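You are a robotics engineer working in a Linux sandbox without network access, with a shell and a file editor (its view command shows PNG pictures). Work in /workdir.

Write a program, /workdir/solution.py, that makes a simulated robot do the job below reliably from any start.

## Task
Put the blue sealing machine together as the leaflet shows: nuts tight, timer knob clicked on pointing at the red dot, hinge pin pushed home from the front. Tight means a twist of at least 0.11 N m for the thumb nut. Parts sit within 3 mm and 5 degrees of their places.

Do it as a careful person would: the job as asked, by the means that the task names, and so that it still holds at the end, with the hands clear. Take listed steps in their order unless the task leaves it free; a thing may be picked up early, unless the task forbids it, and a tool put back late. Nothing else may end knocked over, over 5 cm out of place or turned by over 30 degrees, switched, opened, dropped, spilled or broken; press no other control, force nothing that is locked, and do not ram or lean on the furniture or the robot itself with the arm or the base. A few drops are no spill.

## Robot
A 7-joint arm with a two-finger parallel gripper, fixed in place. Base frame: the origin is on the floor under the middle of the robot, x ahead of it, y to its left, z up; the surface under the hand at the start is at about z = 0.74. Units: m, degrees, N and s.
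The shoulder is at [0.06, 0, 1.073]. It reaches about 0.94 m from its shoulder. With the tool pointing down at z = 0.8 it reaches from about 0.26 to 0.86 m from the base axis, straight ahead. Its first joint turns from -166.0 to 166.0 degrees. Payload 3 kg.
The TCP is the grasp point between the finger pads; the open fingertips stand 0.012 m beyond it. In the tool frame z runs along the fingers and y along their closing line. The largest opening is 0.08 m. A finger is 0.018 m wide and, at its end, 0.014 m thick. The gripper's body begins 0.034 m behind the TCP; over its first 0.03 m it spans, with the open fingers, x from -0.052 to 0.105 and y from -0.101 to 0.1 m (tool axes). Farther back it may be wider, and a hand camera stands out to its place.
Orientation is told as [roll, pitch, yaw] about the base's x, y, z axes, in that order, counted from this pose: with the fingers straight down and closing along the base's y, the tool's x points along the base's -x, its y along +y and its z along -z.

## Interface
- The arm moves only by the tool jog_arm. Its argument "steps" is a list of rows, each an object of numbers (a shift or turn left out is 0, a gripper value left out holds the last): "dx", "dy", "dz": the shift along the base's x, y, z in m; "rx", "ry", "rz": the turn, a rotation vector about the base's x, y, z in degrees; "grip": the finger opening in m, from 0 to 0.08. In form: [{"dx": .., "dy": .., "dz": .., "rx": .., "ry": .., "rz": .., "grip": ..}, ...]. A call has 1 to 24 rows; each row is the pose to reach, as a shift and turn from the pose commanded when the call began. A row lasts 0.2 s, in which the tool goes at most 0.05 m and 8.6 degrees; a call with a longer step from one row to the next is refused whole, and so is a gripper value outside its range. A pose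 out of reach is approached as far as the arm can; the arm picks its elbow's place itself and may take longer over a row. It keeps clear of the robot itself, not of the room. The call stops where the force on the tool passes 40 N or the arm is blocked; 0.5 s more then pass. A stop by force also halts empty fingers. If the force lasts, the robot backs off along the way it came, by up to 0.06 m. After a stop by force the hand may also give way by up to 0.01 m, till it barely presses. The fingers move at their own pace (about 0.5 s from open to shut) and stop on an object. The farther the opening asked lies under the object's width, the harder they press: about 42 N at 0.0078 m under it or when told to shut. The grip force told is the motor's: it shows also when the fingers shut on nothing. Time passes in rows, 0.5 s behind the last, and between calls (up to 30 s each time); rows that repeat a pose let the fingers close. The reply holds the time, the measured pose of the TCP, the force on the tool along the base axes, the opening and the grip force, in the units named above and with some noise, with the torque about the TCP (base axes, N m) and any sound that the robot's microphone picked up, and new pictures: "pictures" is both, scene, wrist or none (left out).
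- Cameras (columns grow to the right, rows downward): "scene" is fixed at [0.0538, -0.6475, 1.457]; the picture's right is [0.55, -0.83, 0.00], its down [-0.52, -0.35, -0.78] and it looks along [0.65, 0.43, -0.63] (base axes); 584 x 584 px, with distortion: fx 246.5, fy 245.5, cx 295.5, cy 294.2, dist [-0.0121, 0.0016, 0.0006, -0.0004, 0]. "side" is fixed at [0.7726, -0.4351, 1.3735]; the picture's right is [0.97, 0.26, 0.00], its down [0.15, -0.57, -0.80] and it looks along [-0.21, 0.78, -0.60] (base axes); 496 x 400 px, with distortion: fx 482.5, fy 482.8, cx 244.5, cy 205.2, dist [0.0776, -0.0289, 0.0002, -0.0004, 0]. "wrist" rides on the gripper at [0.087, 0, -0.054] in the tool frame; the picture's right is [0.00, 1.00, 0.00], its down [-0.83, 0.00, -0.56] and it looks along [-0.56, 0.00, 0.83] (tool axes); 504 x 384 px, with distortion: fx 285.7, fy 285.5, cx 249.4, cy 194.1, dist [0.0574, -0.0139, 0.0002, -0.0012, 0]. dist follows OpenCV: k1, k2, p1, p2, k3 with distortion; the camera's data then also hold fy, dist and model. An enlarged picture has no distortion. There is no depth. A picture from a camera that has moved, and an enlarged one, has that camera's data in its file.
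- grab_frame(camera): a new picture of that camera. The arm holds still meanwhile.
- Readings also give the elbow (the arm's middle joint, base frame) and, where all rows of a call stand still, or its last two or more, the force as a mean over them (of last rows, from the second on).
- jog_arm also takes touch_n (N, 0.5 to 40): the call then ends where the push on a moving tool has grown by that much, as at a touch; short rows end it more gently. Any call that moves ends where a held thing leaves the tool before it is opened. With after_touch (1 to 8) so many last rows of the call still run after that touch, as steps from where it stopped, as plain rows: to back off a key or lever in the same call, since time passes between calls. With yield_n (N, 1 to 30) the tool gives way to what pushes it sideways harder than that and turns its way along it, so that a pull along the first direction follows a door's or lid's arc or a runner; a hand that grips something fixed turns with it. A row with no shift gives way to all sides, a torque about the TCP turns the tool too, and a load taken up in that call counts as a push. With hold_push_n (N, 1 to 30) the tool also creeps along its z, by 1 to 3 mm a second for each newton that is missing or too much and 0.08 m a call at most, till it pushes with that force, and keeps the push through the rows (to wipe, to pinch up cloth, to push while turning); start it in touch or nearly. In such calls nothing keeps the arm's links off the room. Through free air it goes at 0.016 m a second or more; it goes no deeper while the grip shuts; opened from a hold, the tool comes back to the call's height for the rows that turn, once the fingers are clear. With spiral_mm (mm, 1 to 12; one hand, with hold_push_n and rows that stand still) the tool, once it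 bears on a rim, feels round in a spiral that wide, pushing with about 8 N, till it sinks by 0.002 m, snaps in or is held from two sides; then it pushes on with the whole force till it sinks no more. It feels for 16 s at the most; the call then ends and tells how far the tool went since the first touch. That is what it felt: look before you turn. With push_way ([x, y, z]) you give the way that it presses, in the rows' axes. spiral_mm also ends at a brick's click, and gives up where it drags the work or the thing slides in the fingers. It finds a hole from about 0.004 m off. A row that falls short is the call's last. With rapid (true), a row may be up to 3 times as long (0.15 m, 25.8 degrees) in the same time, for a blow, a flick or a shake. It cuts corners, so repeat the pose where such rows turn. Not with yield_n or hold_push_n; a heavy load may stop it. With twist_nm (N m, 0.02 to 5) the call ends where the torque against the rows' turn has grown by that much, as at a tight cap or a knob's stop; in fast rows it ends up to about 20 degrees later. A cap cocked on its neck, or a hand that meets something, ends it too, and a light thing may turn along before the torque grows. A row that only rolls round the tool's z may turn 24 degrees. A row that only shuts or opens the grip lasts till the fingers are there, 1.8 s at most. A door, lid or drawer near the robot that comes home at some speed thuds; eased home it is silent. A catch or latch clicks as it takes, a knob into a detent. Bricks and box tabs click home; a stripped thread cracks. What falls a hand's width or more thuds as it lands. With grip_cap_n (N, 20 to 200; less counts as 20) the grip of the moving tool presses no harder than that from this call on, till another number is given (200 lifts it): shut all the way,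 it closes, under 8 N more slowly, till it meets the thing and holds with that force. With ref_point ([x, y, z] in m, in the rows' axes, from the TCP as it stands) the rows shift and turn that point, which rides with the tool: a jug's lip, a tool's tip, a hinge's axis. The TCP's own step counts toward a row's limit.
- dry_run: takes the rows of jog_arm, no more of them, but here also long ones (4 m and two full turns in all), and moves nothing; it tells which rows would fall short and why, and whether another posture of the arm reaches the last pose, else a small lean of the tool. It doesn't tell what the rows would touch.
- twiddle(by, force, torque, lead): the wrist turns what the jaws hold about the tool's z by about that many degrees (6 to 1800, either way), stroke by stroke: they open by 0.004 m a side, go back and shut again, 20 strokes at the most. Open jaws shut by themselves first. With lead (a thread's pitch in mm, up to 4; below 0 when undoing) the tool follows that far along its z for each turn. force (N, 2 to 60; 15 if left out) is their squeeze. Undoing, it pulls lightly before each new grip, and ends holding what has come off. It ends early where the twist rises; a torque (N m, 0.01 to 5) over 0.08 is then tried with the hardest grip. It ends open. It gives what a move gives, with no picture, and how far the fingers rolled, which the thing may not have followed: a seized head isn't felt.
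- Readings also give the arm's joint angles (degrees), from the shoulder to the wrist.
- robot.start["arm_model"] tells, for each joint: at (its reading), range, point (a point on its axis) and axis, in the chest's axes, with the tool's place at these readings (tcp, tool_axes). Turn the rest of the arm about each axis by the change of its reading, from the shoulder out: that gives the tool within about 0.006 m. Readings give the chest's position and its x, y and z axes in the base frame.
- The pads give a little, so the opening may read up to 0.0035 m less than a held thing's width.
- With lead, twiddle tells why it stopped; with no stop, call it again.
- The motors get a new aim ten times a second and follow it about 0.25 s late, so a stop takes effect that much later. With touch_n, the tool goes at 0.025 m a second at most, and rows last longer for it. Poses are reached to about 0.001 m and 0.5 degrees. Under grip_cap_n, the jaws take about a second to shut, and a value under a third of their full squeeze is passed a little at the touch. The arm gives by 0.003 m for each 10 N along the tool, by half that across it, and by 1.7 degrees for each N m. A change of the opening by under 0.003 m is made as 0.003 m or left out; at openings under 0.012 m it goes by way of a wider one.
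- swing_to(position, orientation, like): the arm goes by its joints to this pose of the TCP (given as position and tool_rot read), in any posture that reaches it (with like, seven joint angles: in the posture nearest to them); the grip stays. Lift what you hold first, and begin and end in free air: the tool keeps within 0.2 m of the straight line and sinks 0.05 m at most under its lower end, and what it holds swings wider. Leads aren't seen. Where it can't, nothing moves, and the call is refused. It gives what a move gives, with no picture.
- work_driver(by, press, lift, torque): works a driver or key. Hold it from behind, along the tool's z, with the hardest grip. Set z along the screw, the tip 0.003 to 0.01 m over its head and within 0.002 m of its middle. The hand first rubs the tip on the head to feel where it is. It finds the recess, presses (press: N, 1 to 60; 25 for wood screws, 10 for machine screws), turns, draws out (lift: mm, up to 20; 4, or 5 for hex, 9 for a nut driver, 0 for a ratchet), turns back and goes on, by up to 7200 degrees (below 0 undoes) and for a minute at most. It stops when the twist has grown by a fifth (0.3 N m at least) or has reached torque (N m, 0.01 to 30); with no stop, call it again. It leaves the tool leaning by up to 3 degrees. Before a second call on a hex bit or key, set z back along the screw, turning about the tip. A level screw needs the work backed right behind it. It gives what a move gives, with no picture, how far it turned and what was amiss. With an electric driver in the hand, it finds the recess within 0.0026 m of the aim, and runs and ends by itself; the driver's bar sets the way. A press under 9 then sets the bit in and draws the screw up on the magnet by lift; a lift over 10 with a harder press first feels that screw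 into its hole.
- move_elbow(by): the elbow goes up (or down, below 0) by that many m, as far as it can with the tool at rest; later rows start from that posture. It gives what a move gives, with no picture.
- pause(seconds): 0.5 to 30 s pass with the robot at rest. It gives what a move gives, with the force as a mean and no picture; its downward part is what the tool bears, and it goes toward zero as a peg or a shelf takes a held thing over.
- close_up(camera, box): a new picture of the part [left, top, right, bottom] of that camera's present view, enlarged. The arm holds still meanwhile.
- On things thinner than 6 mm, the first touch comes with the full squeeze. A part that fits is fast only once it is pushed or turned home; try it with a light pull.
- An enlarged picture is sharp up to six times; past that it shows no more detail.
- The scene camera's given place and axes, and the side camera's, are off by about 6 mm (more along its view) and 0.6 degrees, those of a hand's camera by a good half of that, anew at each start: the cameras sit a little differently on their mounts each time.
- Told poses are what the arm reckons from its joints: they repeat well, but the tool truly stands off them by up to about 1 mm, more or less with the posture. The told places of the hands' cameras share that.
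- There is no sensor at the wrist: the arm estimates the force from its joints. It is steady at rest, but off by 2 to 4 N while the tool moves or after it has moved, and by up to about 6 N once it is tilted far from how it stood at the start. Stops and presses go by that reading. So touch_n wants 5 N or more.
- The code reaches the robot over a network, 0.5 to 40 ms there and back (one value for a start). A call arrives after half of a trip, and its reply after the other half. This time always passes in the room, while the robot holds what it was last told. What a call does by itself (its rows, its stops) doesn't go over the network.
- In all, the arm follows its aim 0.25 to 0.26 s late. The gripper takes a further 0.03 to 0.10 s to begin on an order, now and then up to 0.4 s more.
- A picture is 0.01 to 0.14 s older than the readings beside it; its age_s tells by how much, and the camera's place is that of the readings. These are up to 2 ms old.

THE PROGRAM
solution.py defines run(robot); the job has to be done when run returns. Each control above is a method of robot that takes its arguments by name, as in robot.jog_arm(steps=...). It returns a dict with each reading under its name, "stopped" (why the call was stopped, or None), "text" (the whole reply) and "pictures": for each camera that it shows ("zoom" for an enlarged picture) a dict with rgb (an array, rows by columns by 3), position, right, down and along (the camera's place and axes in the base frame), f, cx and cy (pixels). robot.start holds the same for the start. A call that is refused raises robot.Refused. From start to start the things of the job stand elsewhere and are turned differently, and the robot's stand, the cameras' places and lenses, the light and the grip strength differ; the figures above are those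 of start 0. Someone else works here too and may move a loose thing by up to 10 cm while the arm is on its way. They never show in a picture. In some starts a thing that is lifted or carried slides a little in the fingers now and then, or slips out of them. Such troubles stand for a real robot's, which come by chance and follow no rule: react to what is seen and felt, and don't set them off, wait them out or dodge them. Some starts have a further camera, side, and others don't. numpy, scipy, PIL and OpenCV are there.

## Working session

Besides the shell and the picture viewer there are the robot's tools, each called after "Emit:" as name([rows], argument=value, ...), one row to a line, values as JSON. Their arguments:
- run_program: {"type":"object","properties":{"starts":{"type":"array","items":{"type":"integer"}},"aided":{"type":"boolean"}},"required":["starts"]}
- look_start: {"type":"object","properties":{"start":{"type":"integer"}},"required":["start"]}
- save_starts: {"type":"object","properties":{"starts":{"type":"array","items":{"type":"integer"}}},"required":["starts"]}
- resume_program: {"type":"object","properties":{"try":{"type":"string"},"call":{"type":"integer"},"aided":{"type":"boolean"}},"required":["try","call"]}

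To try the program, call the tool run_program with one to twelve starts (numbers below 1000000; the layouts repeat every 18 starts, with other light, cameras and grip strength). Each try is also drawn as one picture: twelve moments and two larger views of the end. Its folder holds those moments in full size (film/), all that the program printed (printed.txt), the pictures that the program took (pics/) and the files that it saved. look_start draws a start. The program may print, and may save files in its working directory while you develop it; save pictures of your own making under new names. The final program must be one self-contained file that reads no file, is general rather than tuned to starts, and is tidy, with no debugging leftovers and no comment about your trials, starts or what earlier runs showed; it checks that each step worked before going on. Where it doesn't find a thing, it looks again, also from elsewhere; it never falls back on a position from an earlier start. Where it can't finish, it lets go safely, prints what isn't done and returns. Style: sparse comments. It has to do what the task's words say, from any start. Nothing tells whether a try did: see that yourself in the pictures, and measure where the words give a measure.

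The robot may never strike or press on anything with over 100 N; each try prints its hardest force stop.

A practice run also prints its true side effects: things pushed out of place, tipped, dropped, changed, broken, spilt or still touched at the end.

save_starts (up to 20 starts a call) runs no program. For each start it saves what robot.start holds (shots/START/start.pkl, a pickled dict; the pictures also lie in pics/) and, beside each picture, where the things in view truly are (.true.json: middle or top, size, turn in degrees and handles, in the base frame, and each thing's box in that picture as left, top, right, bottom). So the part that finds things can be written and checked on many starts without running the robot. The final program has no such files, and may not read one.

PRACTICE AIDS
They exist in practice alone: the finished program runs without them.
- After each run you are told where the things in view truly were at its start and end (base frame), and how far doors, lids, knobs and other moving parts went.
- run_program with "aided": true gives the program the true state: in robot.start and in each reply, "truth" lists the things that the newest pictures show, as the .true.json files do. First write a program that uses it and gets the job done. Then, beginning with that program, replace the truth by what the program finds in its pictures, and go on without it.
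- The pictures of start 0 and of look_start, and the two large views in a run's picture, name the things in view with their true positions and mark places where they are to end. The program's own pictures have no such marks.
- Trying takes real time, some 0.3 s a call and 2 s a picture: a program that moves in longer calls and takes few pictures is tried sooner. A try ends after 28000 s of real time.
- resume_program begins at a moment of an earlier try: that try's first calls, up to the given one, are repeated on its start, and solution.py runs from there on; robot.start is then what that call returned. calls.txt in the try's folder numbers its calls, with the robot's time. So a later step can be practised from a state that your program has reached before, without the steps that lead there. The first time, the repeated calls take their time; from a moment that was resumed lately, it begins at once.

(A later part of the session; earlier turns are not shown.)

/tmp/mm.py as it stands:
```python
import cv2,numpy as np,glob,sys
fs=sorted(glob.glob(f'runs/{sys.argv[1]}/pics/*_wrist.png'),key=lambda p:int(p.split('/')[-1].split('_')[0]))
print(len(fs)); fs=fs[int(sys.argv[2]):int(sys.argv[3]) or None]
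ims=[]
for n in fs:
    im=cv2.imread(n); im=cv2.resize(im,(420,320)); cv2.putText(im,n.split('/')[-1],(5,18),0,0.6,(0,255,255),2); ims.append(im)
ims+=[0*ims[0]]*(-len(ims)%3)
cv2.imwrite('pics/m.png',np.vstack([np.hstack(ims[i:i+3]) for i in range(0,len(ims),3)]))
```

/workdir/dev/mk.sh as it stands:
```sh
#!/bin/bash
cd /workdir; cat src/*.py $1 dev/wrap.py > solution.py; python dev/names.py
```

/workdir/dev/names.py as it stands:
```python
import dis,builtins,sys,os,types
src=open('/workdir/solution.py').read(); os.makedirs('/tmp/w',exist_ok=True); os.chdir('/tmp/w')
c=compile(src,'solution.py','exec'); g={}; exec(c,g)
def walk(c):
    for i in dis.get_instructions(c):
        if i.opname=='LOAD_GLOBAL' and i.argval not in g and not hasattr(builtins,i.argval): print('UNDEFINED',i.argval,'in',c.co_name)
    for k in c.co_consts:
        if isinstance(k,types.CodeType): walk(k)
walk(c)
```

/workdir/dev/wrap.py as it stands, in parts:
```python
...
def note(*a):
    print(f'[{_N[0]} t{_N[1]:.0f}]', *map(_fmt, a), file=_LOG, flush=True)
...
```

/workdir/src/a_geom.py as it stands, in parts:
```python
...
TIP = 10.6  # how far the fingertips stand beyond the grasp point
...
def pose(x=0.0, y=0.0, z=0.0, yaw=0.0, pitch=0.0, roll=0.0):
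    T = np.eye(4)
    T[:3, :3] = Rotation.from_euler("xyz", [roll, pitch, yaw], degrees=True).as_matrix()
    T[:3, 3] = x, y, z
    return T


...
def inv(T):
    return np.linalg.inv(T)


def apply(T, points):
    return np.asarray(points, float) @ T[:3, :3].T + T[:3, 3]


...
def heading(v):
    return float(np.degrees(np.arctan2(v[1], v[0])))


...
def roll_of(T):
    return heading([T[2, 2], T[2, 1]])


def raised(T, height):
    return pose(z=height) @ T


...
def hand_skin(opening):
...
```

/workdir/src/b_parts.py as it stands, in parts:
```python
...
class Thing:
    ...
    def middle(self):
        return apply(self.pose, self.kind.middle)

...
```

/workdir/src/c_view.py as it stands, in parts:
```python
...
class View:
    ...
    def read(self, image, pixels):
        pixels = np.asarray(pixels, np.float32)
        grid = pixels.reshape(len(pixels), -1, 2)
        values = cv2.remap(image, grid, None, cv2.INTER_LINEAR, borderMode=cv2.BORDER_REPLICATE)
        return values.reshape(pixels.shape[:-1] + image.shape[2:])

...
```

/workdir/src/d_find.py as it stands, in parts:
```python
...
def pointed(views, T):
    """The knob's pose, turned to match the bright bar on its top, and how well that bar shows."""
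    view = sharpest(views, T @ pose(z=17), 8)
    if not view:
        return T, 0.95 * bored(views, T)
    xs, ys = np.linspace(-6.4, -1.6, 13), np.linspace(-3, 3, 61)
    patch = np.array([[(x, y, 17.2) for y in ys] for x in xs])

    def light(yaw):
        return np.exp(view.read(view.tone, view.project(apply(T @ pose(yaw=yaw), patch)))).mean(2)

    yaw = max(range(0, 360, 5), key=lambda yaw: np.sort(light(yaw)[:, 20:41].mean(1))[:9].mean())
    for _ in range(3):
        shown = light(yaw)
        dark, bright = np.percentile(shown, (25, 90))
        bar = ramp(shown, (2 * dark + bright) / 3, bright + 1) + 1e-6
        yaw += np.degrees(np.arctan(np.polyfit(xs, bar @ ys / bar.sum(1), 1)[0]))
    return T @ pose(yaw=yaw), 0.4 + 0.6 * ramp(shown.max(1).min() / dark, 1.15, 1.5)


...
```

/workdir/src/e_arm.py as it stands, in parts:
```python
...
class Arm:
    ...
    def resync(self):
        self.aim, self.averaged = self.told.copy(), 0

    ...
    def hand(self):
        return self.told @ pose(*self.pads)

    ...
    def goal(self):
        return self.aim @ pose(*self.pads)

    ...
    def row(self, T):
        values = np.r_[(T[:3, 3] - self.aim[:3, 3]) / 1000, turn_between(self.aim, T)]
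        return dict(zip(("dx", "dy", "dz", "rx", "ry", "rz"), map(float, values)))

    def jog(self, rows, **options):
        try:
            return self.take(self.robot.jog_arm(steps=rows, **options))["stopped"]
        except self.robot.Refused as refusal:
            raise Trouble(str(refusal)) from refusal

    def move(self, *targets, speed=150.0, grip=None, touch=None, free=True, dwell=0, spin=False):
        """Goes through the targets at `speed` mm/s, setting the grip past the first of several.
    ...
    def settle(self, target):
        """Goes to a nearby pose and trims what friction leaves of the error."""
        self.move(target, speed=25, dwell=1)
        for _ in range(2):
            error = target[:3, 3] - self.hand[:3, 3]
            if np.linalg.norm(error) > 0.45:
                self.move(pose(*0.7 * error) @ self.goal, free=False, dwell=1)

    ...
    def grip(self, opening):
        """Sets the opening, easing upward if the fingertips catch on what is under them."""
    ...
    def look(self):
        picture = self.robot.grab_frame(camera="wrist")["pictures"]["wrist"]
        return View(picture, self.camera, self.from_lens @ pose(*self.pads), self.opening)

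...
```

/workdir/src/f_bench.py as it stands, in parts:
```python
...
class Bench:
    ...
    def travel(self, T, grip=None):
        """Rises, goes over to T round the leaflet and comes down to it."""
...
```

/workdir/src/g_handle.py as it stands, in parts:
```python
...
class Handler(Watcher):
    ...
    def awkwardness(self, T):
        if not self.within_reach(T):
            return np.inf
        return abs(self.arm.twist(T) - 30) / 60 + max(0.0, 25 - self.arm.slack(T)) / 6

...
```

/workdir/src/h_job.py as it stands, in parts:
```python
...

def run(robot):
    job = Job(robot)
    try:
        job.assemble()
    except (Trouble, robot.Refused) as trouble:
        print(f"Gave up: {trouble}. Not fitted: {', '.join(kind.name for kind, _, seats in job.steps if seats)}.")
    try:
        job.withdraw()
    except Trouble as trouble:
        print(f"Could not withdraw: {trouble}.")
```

Emit:
resume_program(try="046_start206", call=726)

```text
start 206: the program ran to its end; ended at 944 s after 48 calls; force stops 0; side effects: none; picture: runs/054_start206/film.png
truly, at the start (base frame, m): sealer base middle [0.799, 0.281, 0.788], turned -97.0 degrees; insulating bar middle [0.609, 0.618, 0.754], turned 4.0 degrees; heating wire middle [0.615, 0.527, 0.753], turned 4.0 degrees; wire cover middle [0.612, 0.572, 0.756], turned 4.0 degrees; clamp plate middle [0.606, 0.661, 0.753], turned 4.0 degrees; clamp plate middle [0.618, 0.487, 0.753], turned 4.0 degrees; pressing arm middle [0.637, 0.286, 0.755], turned -70.0 degrees; hinge pin middle [0.564, 0.074, 0.767], turned -101.0 degrees; thumb nut middle [0.665, 0.098, 0.747], turned 92.0 degrees; thumb nut middle [0.682, -0.025, 0.747], turned 137.0 degrees; thumb nut middle [0.723, 0.076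, 0.747], turned 102.0 degrees; thumb nut middle [0.626, 0.106, 0.747], turned 103.0 degrees; timer knob middle [0.822, 0.041, 0.748], turned -9.0 degrees
truly, at the end (base frame, m): sealer base middle [0.793, 0.281, 0.788], turned -98.0 degrees; insulating bar middle [0.79, 0.261, 0.8], turned 82.0 degrees; heating wire middle [0.79, 0.262, 0.804], turned 82.0 degrees; wire cover middle [0.79, 0.262, 0.802], turned 82.0 degrees; clamp plate middle [0.765, 0.264, 0.801], turned 82.0 degrees; clamp plate middle [0.815, 0.257, 0.801], turned 82.0 degrees; pressing arm middle [0.553, 0.275, 0.754], turned -104.0 degrees; hinge pin middle [0.564, 0.074, 0.767], turned -101.0 degrees; thumb nut middle [0.773, 0.319, 0.81], turned 55.0 degrees; thumb nut middle [0.823, 0.312, 0.81], turned 148.0 degrees; thumb nut middle [0.758, 0.21, 0.81], turned 72.0 degrees; thumb nut middle [0.808, 0.203, 0.81], turned 75.0 degrees; timer knob middle [0.746, 0.155, 0.807], turned -96.0 degrees; pin block middle [0.564, 0.073, 0.761], turned -101.0 degrees; parts rest middle [0.612, 0.573, 0.746], turned -86.0 degrees; tartlet insert middle [0.575, -0.116, 0.751], turned -91.0 degrees
<588.6 403.8 755.6|r-90.4 p-0.0 y-102.6> [558.97 272.32 755.63] 0.81363314
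<585.4 404.8 755.4|r-90.2 p-0.2 y-102.1> [556.98 273.01 755.83] 0.8760786
```

```bash
cd /workdir; grep "roll\|FOUND" runs/054_start206/log.txt | head -24; python /tmp/mm.py 054_start206 5 11
```

```text
[748 t896] FOUND <588.6 403.8 755.6|r-90.4 p-0.0 y-102.6> [558.97 272.32 755.63] [0.41, 0.29, 0.34, 0.53, 0.81, 0.34, 0.39, 0.27, 0.2, 0.1, 0.0, 0.36]
[752 t908] roll 0 False <-0.8 -0.8 3.4|r-0.6 p-0.2 y-0.3> [-0.2 -0.5  7.4]
[754 t909] roll 10 False <0.1 -0.5 3.2|r-0.6 p-0.1 y-0.1> [-0.2  1.4  4.5]
[756 t910] roll 20 False <-0.4 0.1 1.8|r-0.4 p-0.1 y0.1> [0.  0.7 3.8]
[758 t911] roll 30 False <-0.3 0.4 0.2|r-0.1 p0.0 y0.2> [-1.1  2.3  1.1]
[760 t912] roll 40 False <-0.3 0.1 0.1|r0.1 p-0.0 y0.1> [-1.   1.4  0.3]
[762 t913] roll 50 False <-1.0 -0.3 0.1|r0.1 p0.0 y0.2> [-1.3  0.8  0. ]
[764 t914] roll 60 False <-0.4 -0.2 0.4|r0.1 p0.0 y0.2> [-1.5  1.2  2. ]
[772 t925] FOUND <585.4 404.8 755.4|r-90.2 p-0.2 y-102.1> [556.98 273.01 755.83] [0.44, 0.23, 0.28, 0.56, 0.88, 0.08, 0.41, 0.15, 0.22, 0.07, 0.0, 0.42]
[776 t936] roll 0 False <-0.1 -1.3 3.1|r-0.6 p-0.1 y0.1> [-1.7 -0.7  9.2]
[778 t937] roll 10 False <0.2 -0.5 3.1|r-0.7 p-0.3 y-0.2> [0.  0.3 6.4]
[780 t938] roll 20 False <0.7 0.4 -0.0|r0.0 p-0.1 y0.1> [-2.6  1.8  0.8]
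[782 t939] roll 30 False <0.5 -0.4 0.2|r0.3 p-0.1 y0.2> [-2.8  1.7  0.4]
[784 t940] roll 40 False <0.1 0.2 -0.1|r0.0 p0.0 y0.1> [-3.   2.6  1. ]
[786 t941] roll 50 False <-0.3 -0.4 -0.4|r0.0 p0.0 y0.1> [-0.7  1.2  0.3]
[788 t942] roll 60 False <0.6 -0.1 0.4|r-0.1 p0.0 y0.1> [-1.6  0.7  1.1]
22
```

View /workdir/pics/m.png

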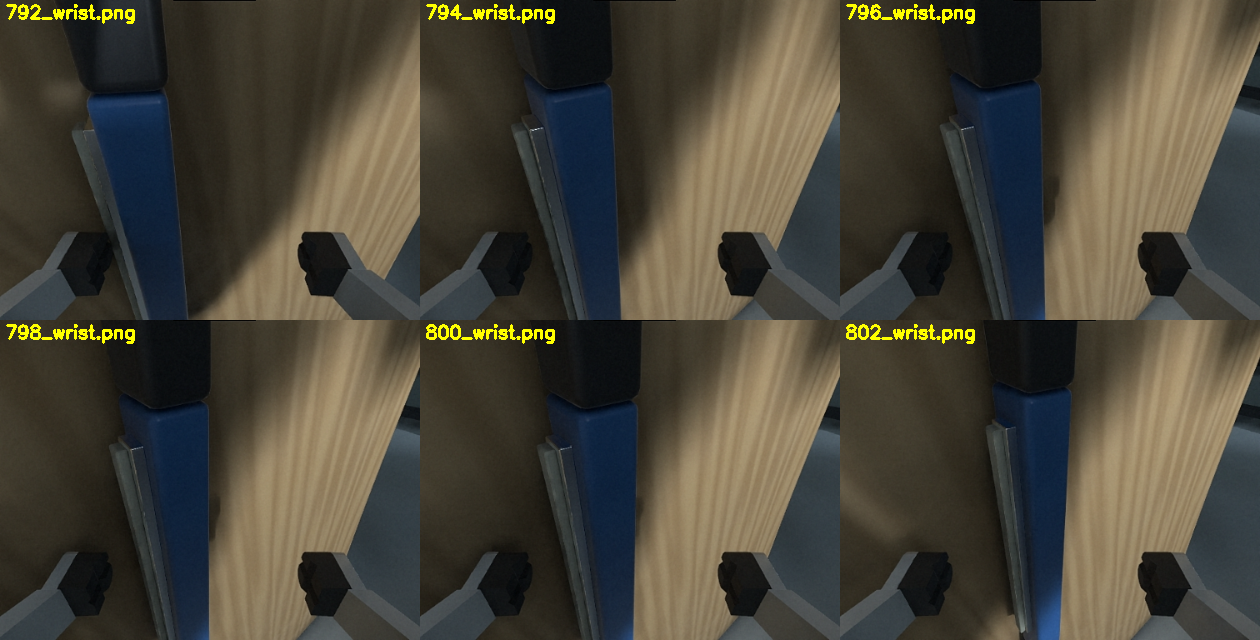

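```bash
cd /workdir; python - <<'P'
s=open('/tmp/exp.py').read()
open('/tmp/exp_press.py','w').write(s)
a=s.index("def roll(j"); b=s.index("def run(robot)")
s=s[:a]+'''def roll(j,t,way):
    a=j.arm; side=abs(roll_of(t.pose))<135
    F=pose(*t.middle[:2],j.table,heading(t.pose[:3,0]))
    F=min((F,F@pose(yaw=180)),key=lambda T:j.awkwardness(raised(T,30)))
    s=np.sign(F[0,1]); T1=20
    G=F@pose(0,4.7*s*side,12.5,roll=s*T1)@pose(z=TIP)
    j.travel(raised(G@pose(z=25),15),grip=42); a.move(G@pose(z=25),speed=60); hit=a.move(G,speed=12,touch=7,free=False); a.look(); note('roll at',hit,inv(G)@a.hand,a.force)
    a.grip(0); note('roll grip',a.opening,inv(G)@a.hand,a.force); a.look()
    Q=F@pose(0,s*(15.9 if side else 14.2))
    def at(phi,h): return Q@pose(z=h,roll=-s*phi)@inv(Q)@G
    a.move(at(0,6),at(20,9),at(40,8),at(51,7),speed=40,free=False); a.look(); note('roll up',a.opening)
    note('roll room',(apply(at(51,0),hand_skin(round(a.opening))[:,:3])[:,2]-j.table).min())
    hit=a.move(at(51,0),speed=6,touch=6,free=False); a.look(); note('roll down',hit,a.hand[2,3]-at(51,0)[2,3],a.force,a.opening)
    a.move(raised(a.goal,1.5)@pose(y=0),grip=a.opening+5,free=False); a.look(); note('roll open',a.force,a.opening)
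    a.move(pose(*3*s*F[:3,1])@a.goal@pose(z=6),a.goal@pose(y=3*s,z=30),speed=30,grip=46,free=False); a.look()
    return F[:3,3]
'''+s[b:]
open('/tmp/exp.py','w').write(s)
P
dev/mk.sh /tmp/exp.py
```

```text
(no output)
```

Emit:
resume_program(try="046_start206", call=726)

```text
start 206: the program ran to its end; ended at 949 s after 38 calls; force stops 1, the hardest at 40 N; side effects: none; picture: runs/055_start206/film.png
truly, at the start (base frame, m): sealer base middle [0.799, 0.281, 0.788], turned -97.0 degrees; insulating bar middle [0.609, 0.618, 0.754], turned 4.0 degrees; heating wire middle [0.615, 0.527, 0.753], turned 4.0 degrees; wire cover middle [0.612, 0.572, 0.756], turned 4.0 degrees; clamp plate middle [0.606, 0.661, 0.753], turned 4.0 degrees; clamp plate middle [0.618, 0.487, 0.753], turned 4.0 degrees; pressing arm middle [0.637, 0.286, 0.755], turned -70.0 degrees; hinge pin middle [0.564, 0.074, 0.767], turned -101.0 degrees; thumb nut middle [0.665, 0.098, 0.747], turned 92.0 degrees; thumb nut middle [0.682, -0.025, 0.747], turned 137.0 degrees; thumb nut middle [0.723, 0.076, 0.747], turned 102.0 degrees; thumb nut middle [0.626, 0.106, 0.747], turned 103.0 degrees; timer knob middle [0.822, 0.041, 0.748], turned -9.0 degrees
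truly, at the end (base frame, m): sealer base middle [0.793, 0.281, 0.788], turned -98.0 degrees; insulating bar middle [0.79, 0.261, 0.8], turned 82.0 degrees; heating wire middle [0.79, 0.262, 0.804], turned 82.0 degrees; wire cover middle [0.79, 0.262, 0.802], turned 82.0 degrees; clamp plate middle [0.765, 0.264, 0.801], turned 82.0 degrees; clamp plate middle [0.815, 0.257, 0.801], turned 82.0 degrees; pressing arm middle [0.576, 0.269, 0.757], turned -103.0 degrees; hinge pin middle [0.564, 0.074, 0.767], turned -101.0 degrees; thumb nut middle [0.773, 0.319, 0.81], turned 55.0 degrees; thumb nut middle [0.823, 0.312, 0.81], turned 148.0 degrees; thumb nut middle [0.758, 0.21, 0.81], turned 72.0 degrees; thumb nut middle [0.808, 0.203, 0.81], turned 75.0 degrees; timer knob middle [0.746, 0.155, 0.807], turned -96.0 degrees; pin block middle [0.564, 0.073, 0.761], turned -101.0 degrees; parts rest middle [0.612, 0.573, 0.746], turned -86.0 degrees; sealer leaflet middle [0.974, 0.319, 0.873], turned -90.0 degrees
<588.6 403.8 755.5|r-90.4 p-0.0 y-102.6> [558.96 272.33 755.64] 0.8051185
<583.4 406.0 754.9|r-89.9 p-0.1 y-102.6> [553.73 274.48 755.11] 0.7715237
```

```bash
cd /workdir; grep "roll\|FOUND" runs/055_start206/log.txt | head -24; python /tmp/mm.py 055_start206 2 8
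```

```text
[748 t896] FOUND <588.6 403.8 755.5|r-90.4 p-0.0 y-102.6> [558.96 272.33 755.64] [0.41, 0.29, 0.24, 0.49, 0.81, 0.32, 0.39, 0.24, 0.25, 0.09, 0.0, 0.32]
[752 t909] roll at False <-0.1 -0.7 0.3|r0.1 p0.0 y-0.1> [0.  1.4 0.8]
[755 t911] roll grip 25.90 <0.5 -2.0 3.1|r0.1 p0.0 y-0.1> [-2.4  1.1  6.6]
[758 t914] roll up 25.80
[758 t914] roll room 2.27
[760 t916] roll down True 2.10 [-2.   0.9  0.2] 25.80
[762 t917] roll open [-1.5  2.2  0.5] 30.70
[768 t927] FOUND <583.4 406.0 754.9|r-89.9 p-0.1 y-102.6> [553.73 274.48 755.11] [0.45, 0.33, 0.35, 0.48, 0.77, 0.31, 0.54, 0.34, 0.26, 0.02, 0.0, 0.28]
[772 t940] roll at False <0.1 -0.4 -0.0|r0.1 p0.2 y-0.1> [-1.3  1.4  1.8]
[773 t941] roll grip 30.20 <0.4 -0.4 0.7|r0.1 p0.2 y-0.0> [-0.1  0.5  4.1]
[776 t944] roll up 29.40
[776 t944] roll room 1.74
[778 t946] roll down False -0.10 [-2.1  2.3 -1.5] 29.40
[780 t947] roll open [-1.4  1.4  0.2] 34.40
16
```

View /workdir/pics/m.png

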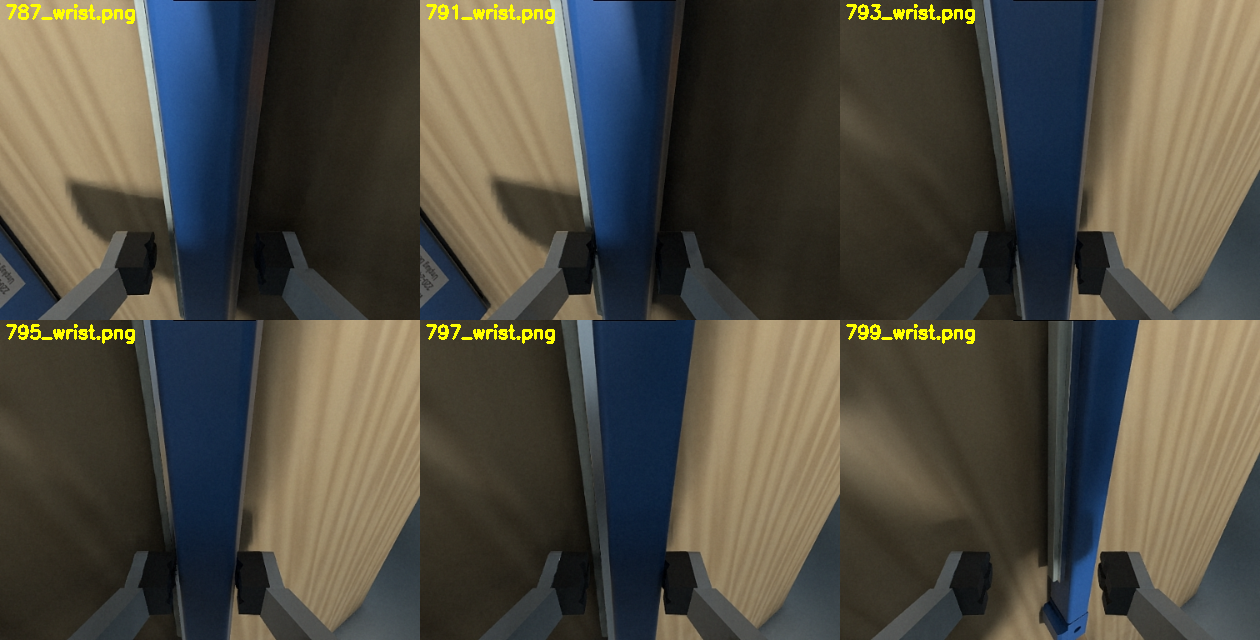

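```bash
cd /workdir; tail -3 runs/055_start206/replies.txt | cut -c1-600; python /tmp/mm.py 055_start206 10 16; ls runs/055_start206/film | tail -4
```

```text
777 jog_arm {'touch_n': 6} 6 t: 945.7 | position: [0.5784, 0.2699, 0.7674] | tool_rot: [31.1, 0.0, 77.4] | wrist_force: [-2.1, 2.3, -1.5] | torque: [-0.19, 0.0, 0.13] | grip_width: 0.0294 | finger_force: 41.8 | joint angles: [-7.1, 53.6, 34.7, 94.7, -11.3, 65.3, -48.2] | joints allow a turn about the tool's z of: [190.0, -180.0] | stops so far: 1, the hardest at 40 N
779 jog_arm {} 1 t: 947.0 | position: [0.578, 0.2698, 0.7689] | tool_rot: [31.0, 0.1, 77.4] | wrist_force: [-1.4, 1.4, 0.2] | torque: [-0.23, -0.1, 0.0] | grip_width: 0.0344 | finger_force: 0.4 | joint angles: [-7.1, 53.4, 34.7, 94.8, -11.3, 65.3, -48.2] | joints allow a turn about the tool's z of: [190.0, -180.0] | stops so far: 1, the hardest at 40 N
781 jog_arm {} 6 t: 948.7 | position: [0.596, 0.2664, 0.7932] | tool_rot: [31.0, 0.0, 77.3] | wrist_force: [-0.2, 2.3, 0.6] | torque: [-0.25, -0.02, 0.13] | grip_width: 0.0464 | finger_force: 0.2 | joint angles: [-7.2, 52.6, 35.0, 91.3, -10.6, 69.4, -48.7] | joints allow a turn about the tool's z of: [190.0, -180.0] | stops so far: 1, the hardest at 40 N
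16
08_937s.png
09_949s.png
10_949s.png
11_949s.png
```

View /workdir/pics/m.png

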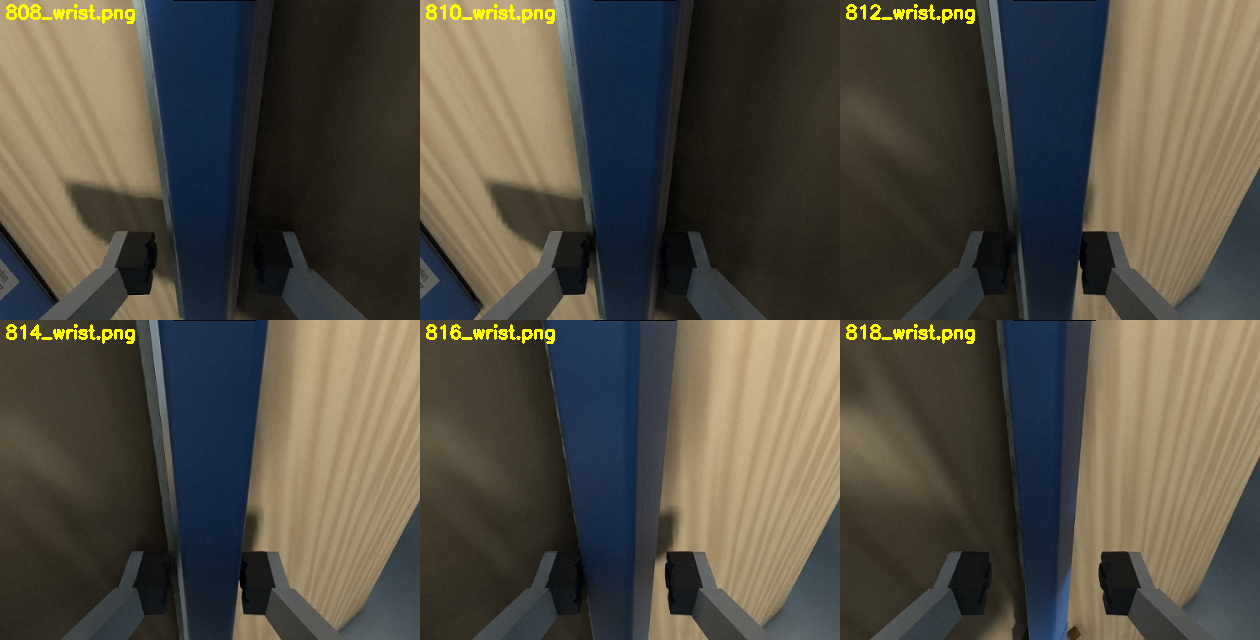

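```bash
cd /workdir; python - <<'P'
s=open('/tmp/exp.py').read()
open('/tmp/exp_diag.py','w').write(s)
a=s.index("def roll(j"); b=s.index("def run(robot)")
s=s[:a]+'''def roll(j,t,way):
    a=j.arm; side=abs(roll_of(t.pose))<135
    F=pose(*t.middle[:2],j.table,heading(t.pose[:3,0]))
    F=min((F,F@pose(yaw=180)),key=lambda T:j.awkwardness(raised(T,30)))
    s=np.sign(F[0,1])*(1 if side else -1)
    G=F@pose(0,2.5*s*side,(20 if side else 22)+TIP)
    j.travel(raised(G,25),grip=42); hit=a.move(G,speed=20,touch=7,free=False); note('roll at',hit,inv(G)@a.hand,a.force)
    a.grip(0); note('roll grip',a.opening,inv(G)@a.hand,a.force); a.look(); G=a.hand
    Q=F@pose(0,s*(15.9 if side else 14.2)); back=pose(*-25*s*F[:3,1])
    def at(phi,h): return back@Q@pose(z=h,roll=-s*phi)@inv(Q)@G
    a.move(raised(G,6),at(20,9),at(35,7),speed=40,free=False); note('roll up',a.opening)
    note('roll room',(apply(at(35,0),hand_skin(round(a.opening))[:,:3])[:,2]-j.table).min())
    hit=a.move(at(35,-2),speed=6,touch=6,free=False); a.look(); note('roll down',hit,a.hand[2,3]-at(35,0)[2,3],a.force,a.opening)
    w=a.opening; P=[pose(*8*k*s*F[:3,1])@raised(a.aim,h) for k,h in enumerate((0,0.5,1.5,3.5,6,8),1)]
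    st=a.jog([dict(a.row(T),**({'grip':(w+d)/1000} if d else {})) for T,d in zip(P,(0,0,4,8,12,16))]); a.resync(); a.look(); note('roll open',st,a.force,a.opening)
    a.move(a.goal@pose(y=3*s,z=30),speed=30,free=False); a.look()
    return F[:3,3]
'''+s[b:]
open('/tmp/exp.py','w').write(s.replace('range(2):','range(3):'))
P
dev/mk.sh /tmp/exp.py
```

```text
(no output)
```

Emit:
resume_program(try="046_start206", call=726)

```text
start 206: the program ran to its end; ended at 925 s after 19 calls; force stops 0; side effects: none; picture: runs/056_start206/film.png
truly, at the start (base frame, m): sealer base middle [0.799, 0.281, 0.788], turned -97.0 degrees; insulating bar middle [0.609, 0.618, 0.754], turned 4.0 degrees; heating wire middle [0.615, 0.527, 0.753], turned 4.0 degrees; wire cover middle [0.612, 0.572, 0.756], turned 4.0 degrees; clamp plate middle [0.606, 0.661, 0.753], turned 4.0 degrees; clamp plate middle [0.618, 0.487, 0.753], turned 4.0 degrees; pressing arm middle [0.637, 0.286, 0.755], turned -70.0 degrees; hinge pin middle [0.564, 0.074, 0.767], turned -101.0 degrees; thumb nut middle [0.665, 0.098, 0.747], turned 92.0 degrees; thumb nut middle [0.682, -0.025, 0.747], turned 137.0 degrees; thumb nut middle [0.723, 0.076, 0.747], turned 102.0 degrees; thumb nut middle [0.626, 0.106, 0.747], turned 103.0 degrees; timer knob middle [0.822, 0.041, 0.748], turned -9.0 degrees
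truly, at the end (base frame, m): sealer base middle [0.793, 0.281, 0.788], turned -98.0 degrees; insulating bar middle [0.79, 0.261, 0.8], turned 82.0 degrees; heating wire middle [0.79, 0.262, 0.804], turned 82.0 degrees; wire cover middle [0.79, 0.262, 0.802], turned 82.0 degrees; clamp plate middle [0.765, 0.264, 0.801], turned 82.0 degrees; clamp plate middle [0.815, 0.257, 0.801], turned 82.0 degrees; pressing arm middle [0.57, 0.269, 0.757], turned -102.0 degrees; hinge pin middle [0.564, 0.074, 0.767], turned -101.0 degrees; thumb nut middle [0.773, 0.319, 0.81], turned 55.0 degrees; thumb nut middle [0.823, 0.312, 0.81], turned 148.0 degrees; thumb nut middle [0.758, 0.21, 0.81], turned 72.0 degrees; thumb nut middle [0.808, 0.203, 0.81], turned 75.0 degrees; timer knob middle [0.746, 0.155, 0.807], turned -96.0 degrees; pin block middle [0.564, 0.073, 0.761], turned -101.0 degrees; parts rest middle [0.612, 0.573, 0.746], turned -86.0 degrees; tartlet insert middle [0.575, -0.116, 0.751], turned -91.0 degrees
<588.6 403.8 755.6|r-90.4 p-0.0 y-102.6> [558.97 272.32 755.63] 0.81363314
<595.8 402.2 763.0|r31.7 p1.0 y-102.4> [567.13 270.55 760.43] 0.9035117
```

```bash
cd /workdir; grep "roll\|FOUND" runs/056_start206/log.txt | head -24; python /tmp/mm.py 056_start206 2 8
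```

```text
[748 t896] FOUND <588.6 403.8 755.6|r-90.4 p-0.0 y-102.6> [558.97 272.32 755.63] [0.41, 0.29, 0.34, 0.53, 0.81, 0.34, 0.39, 0.27, 0.2, 0.1, 0.0, 0.36]
[750 t907] roll at False <0.1 -0.0 0.2|r-0.1 p-0.2 y-0.2> [-1.   1.9  1.2]
[751 t908] roll grip 20.60 <0.1 -0.0 0.6|r-0.1 p-0.2 y0.2> [-0.4  1.9  2.4]
[753 t910] roll up 20.60
[753 t910] roll room 2.67
[755 t913] roll down True -0.31 [-1.9  1.8  2.3] 20.60
[757 t915] roll open None [-2.1  1.4 -0.3] 37.00
[763 t925] FOUND <595.8 402.2 763.0|r31.7 p1.0 y-102.4> [567.13 270.55 760.43] [0.49, 0.89, 0.19, 0.26, 0.29, 0.41, 0.49, 0.9, 0.44, 0.02, 0.0, 0.43]
8
```

View /workdir/pics/m.png

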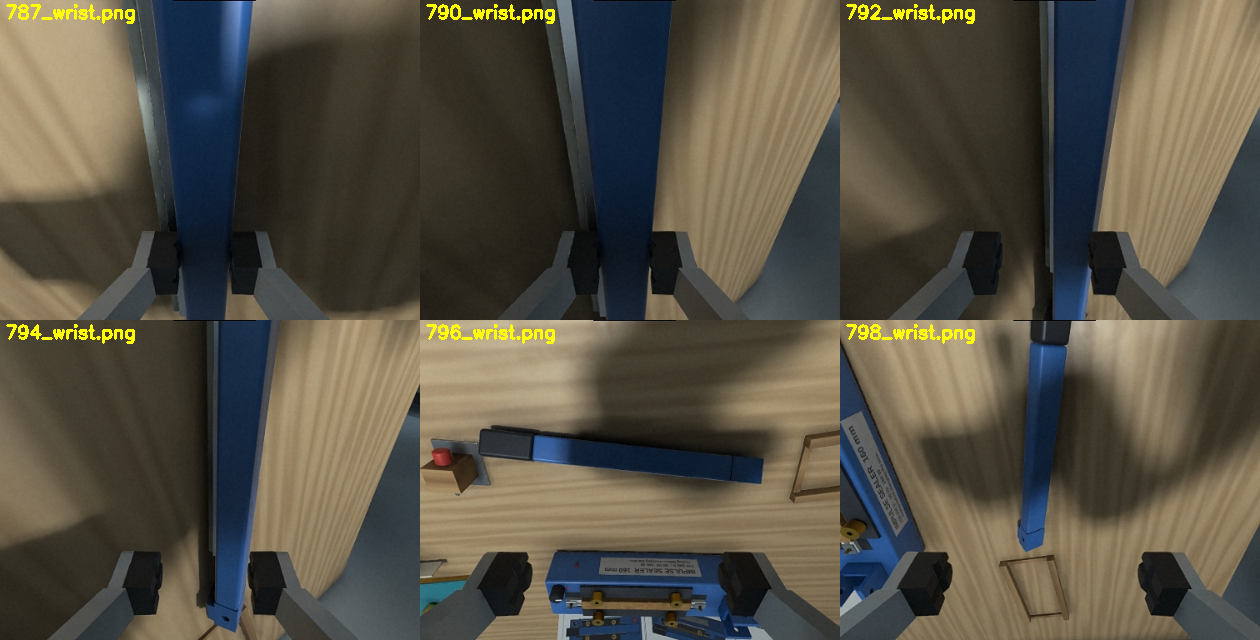

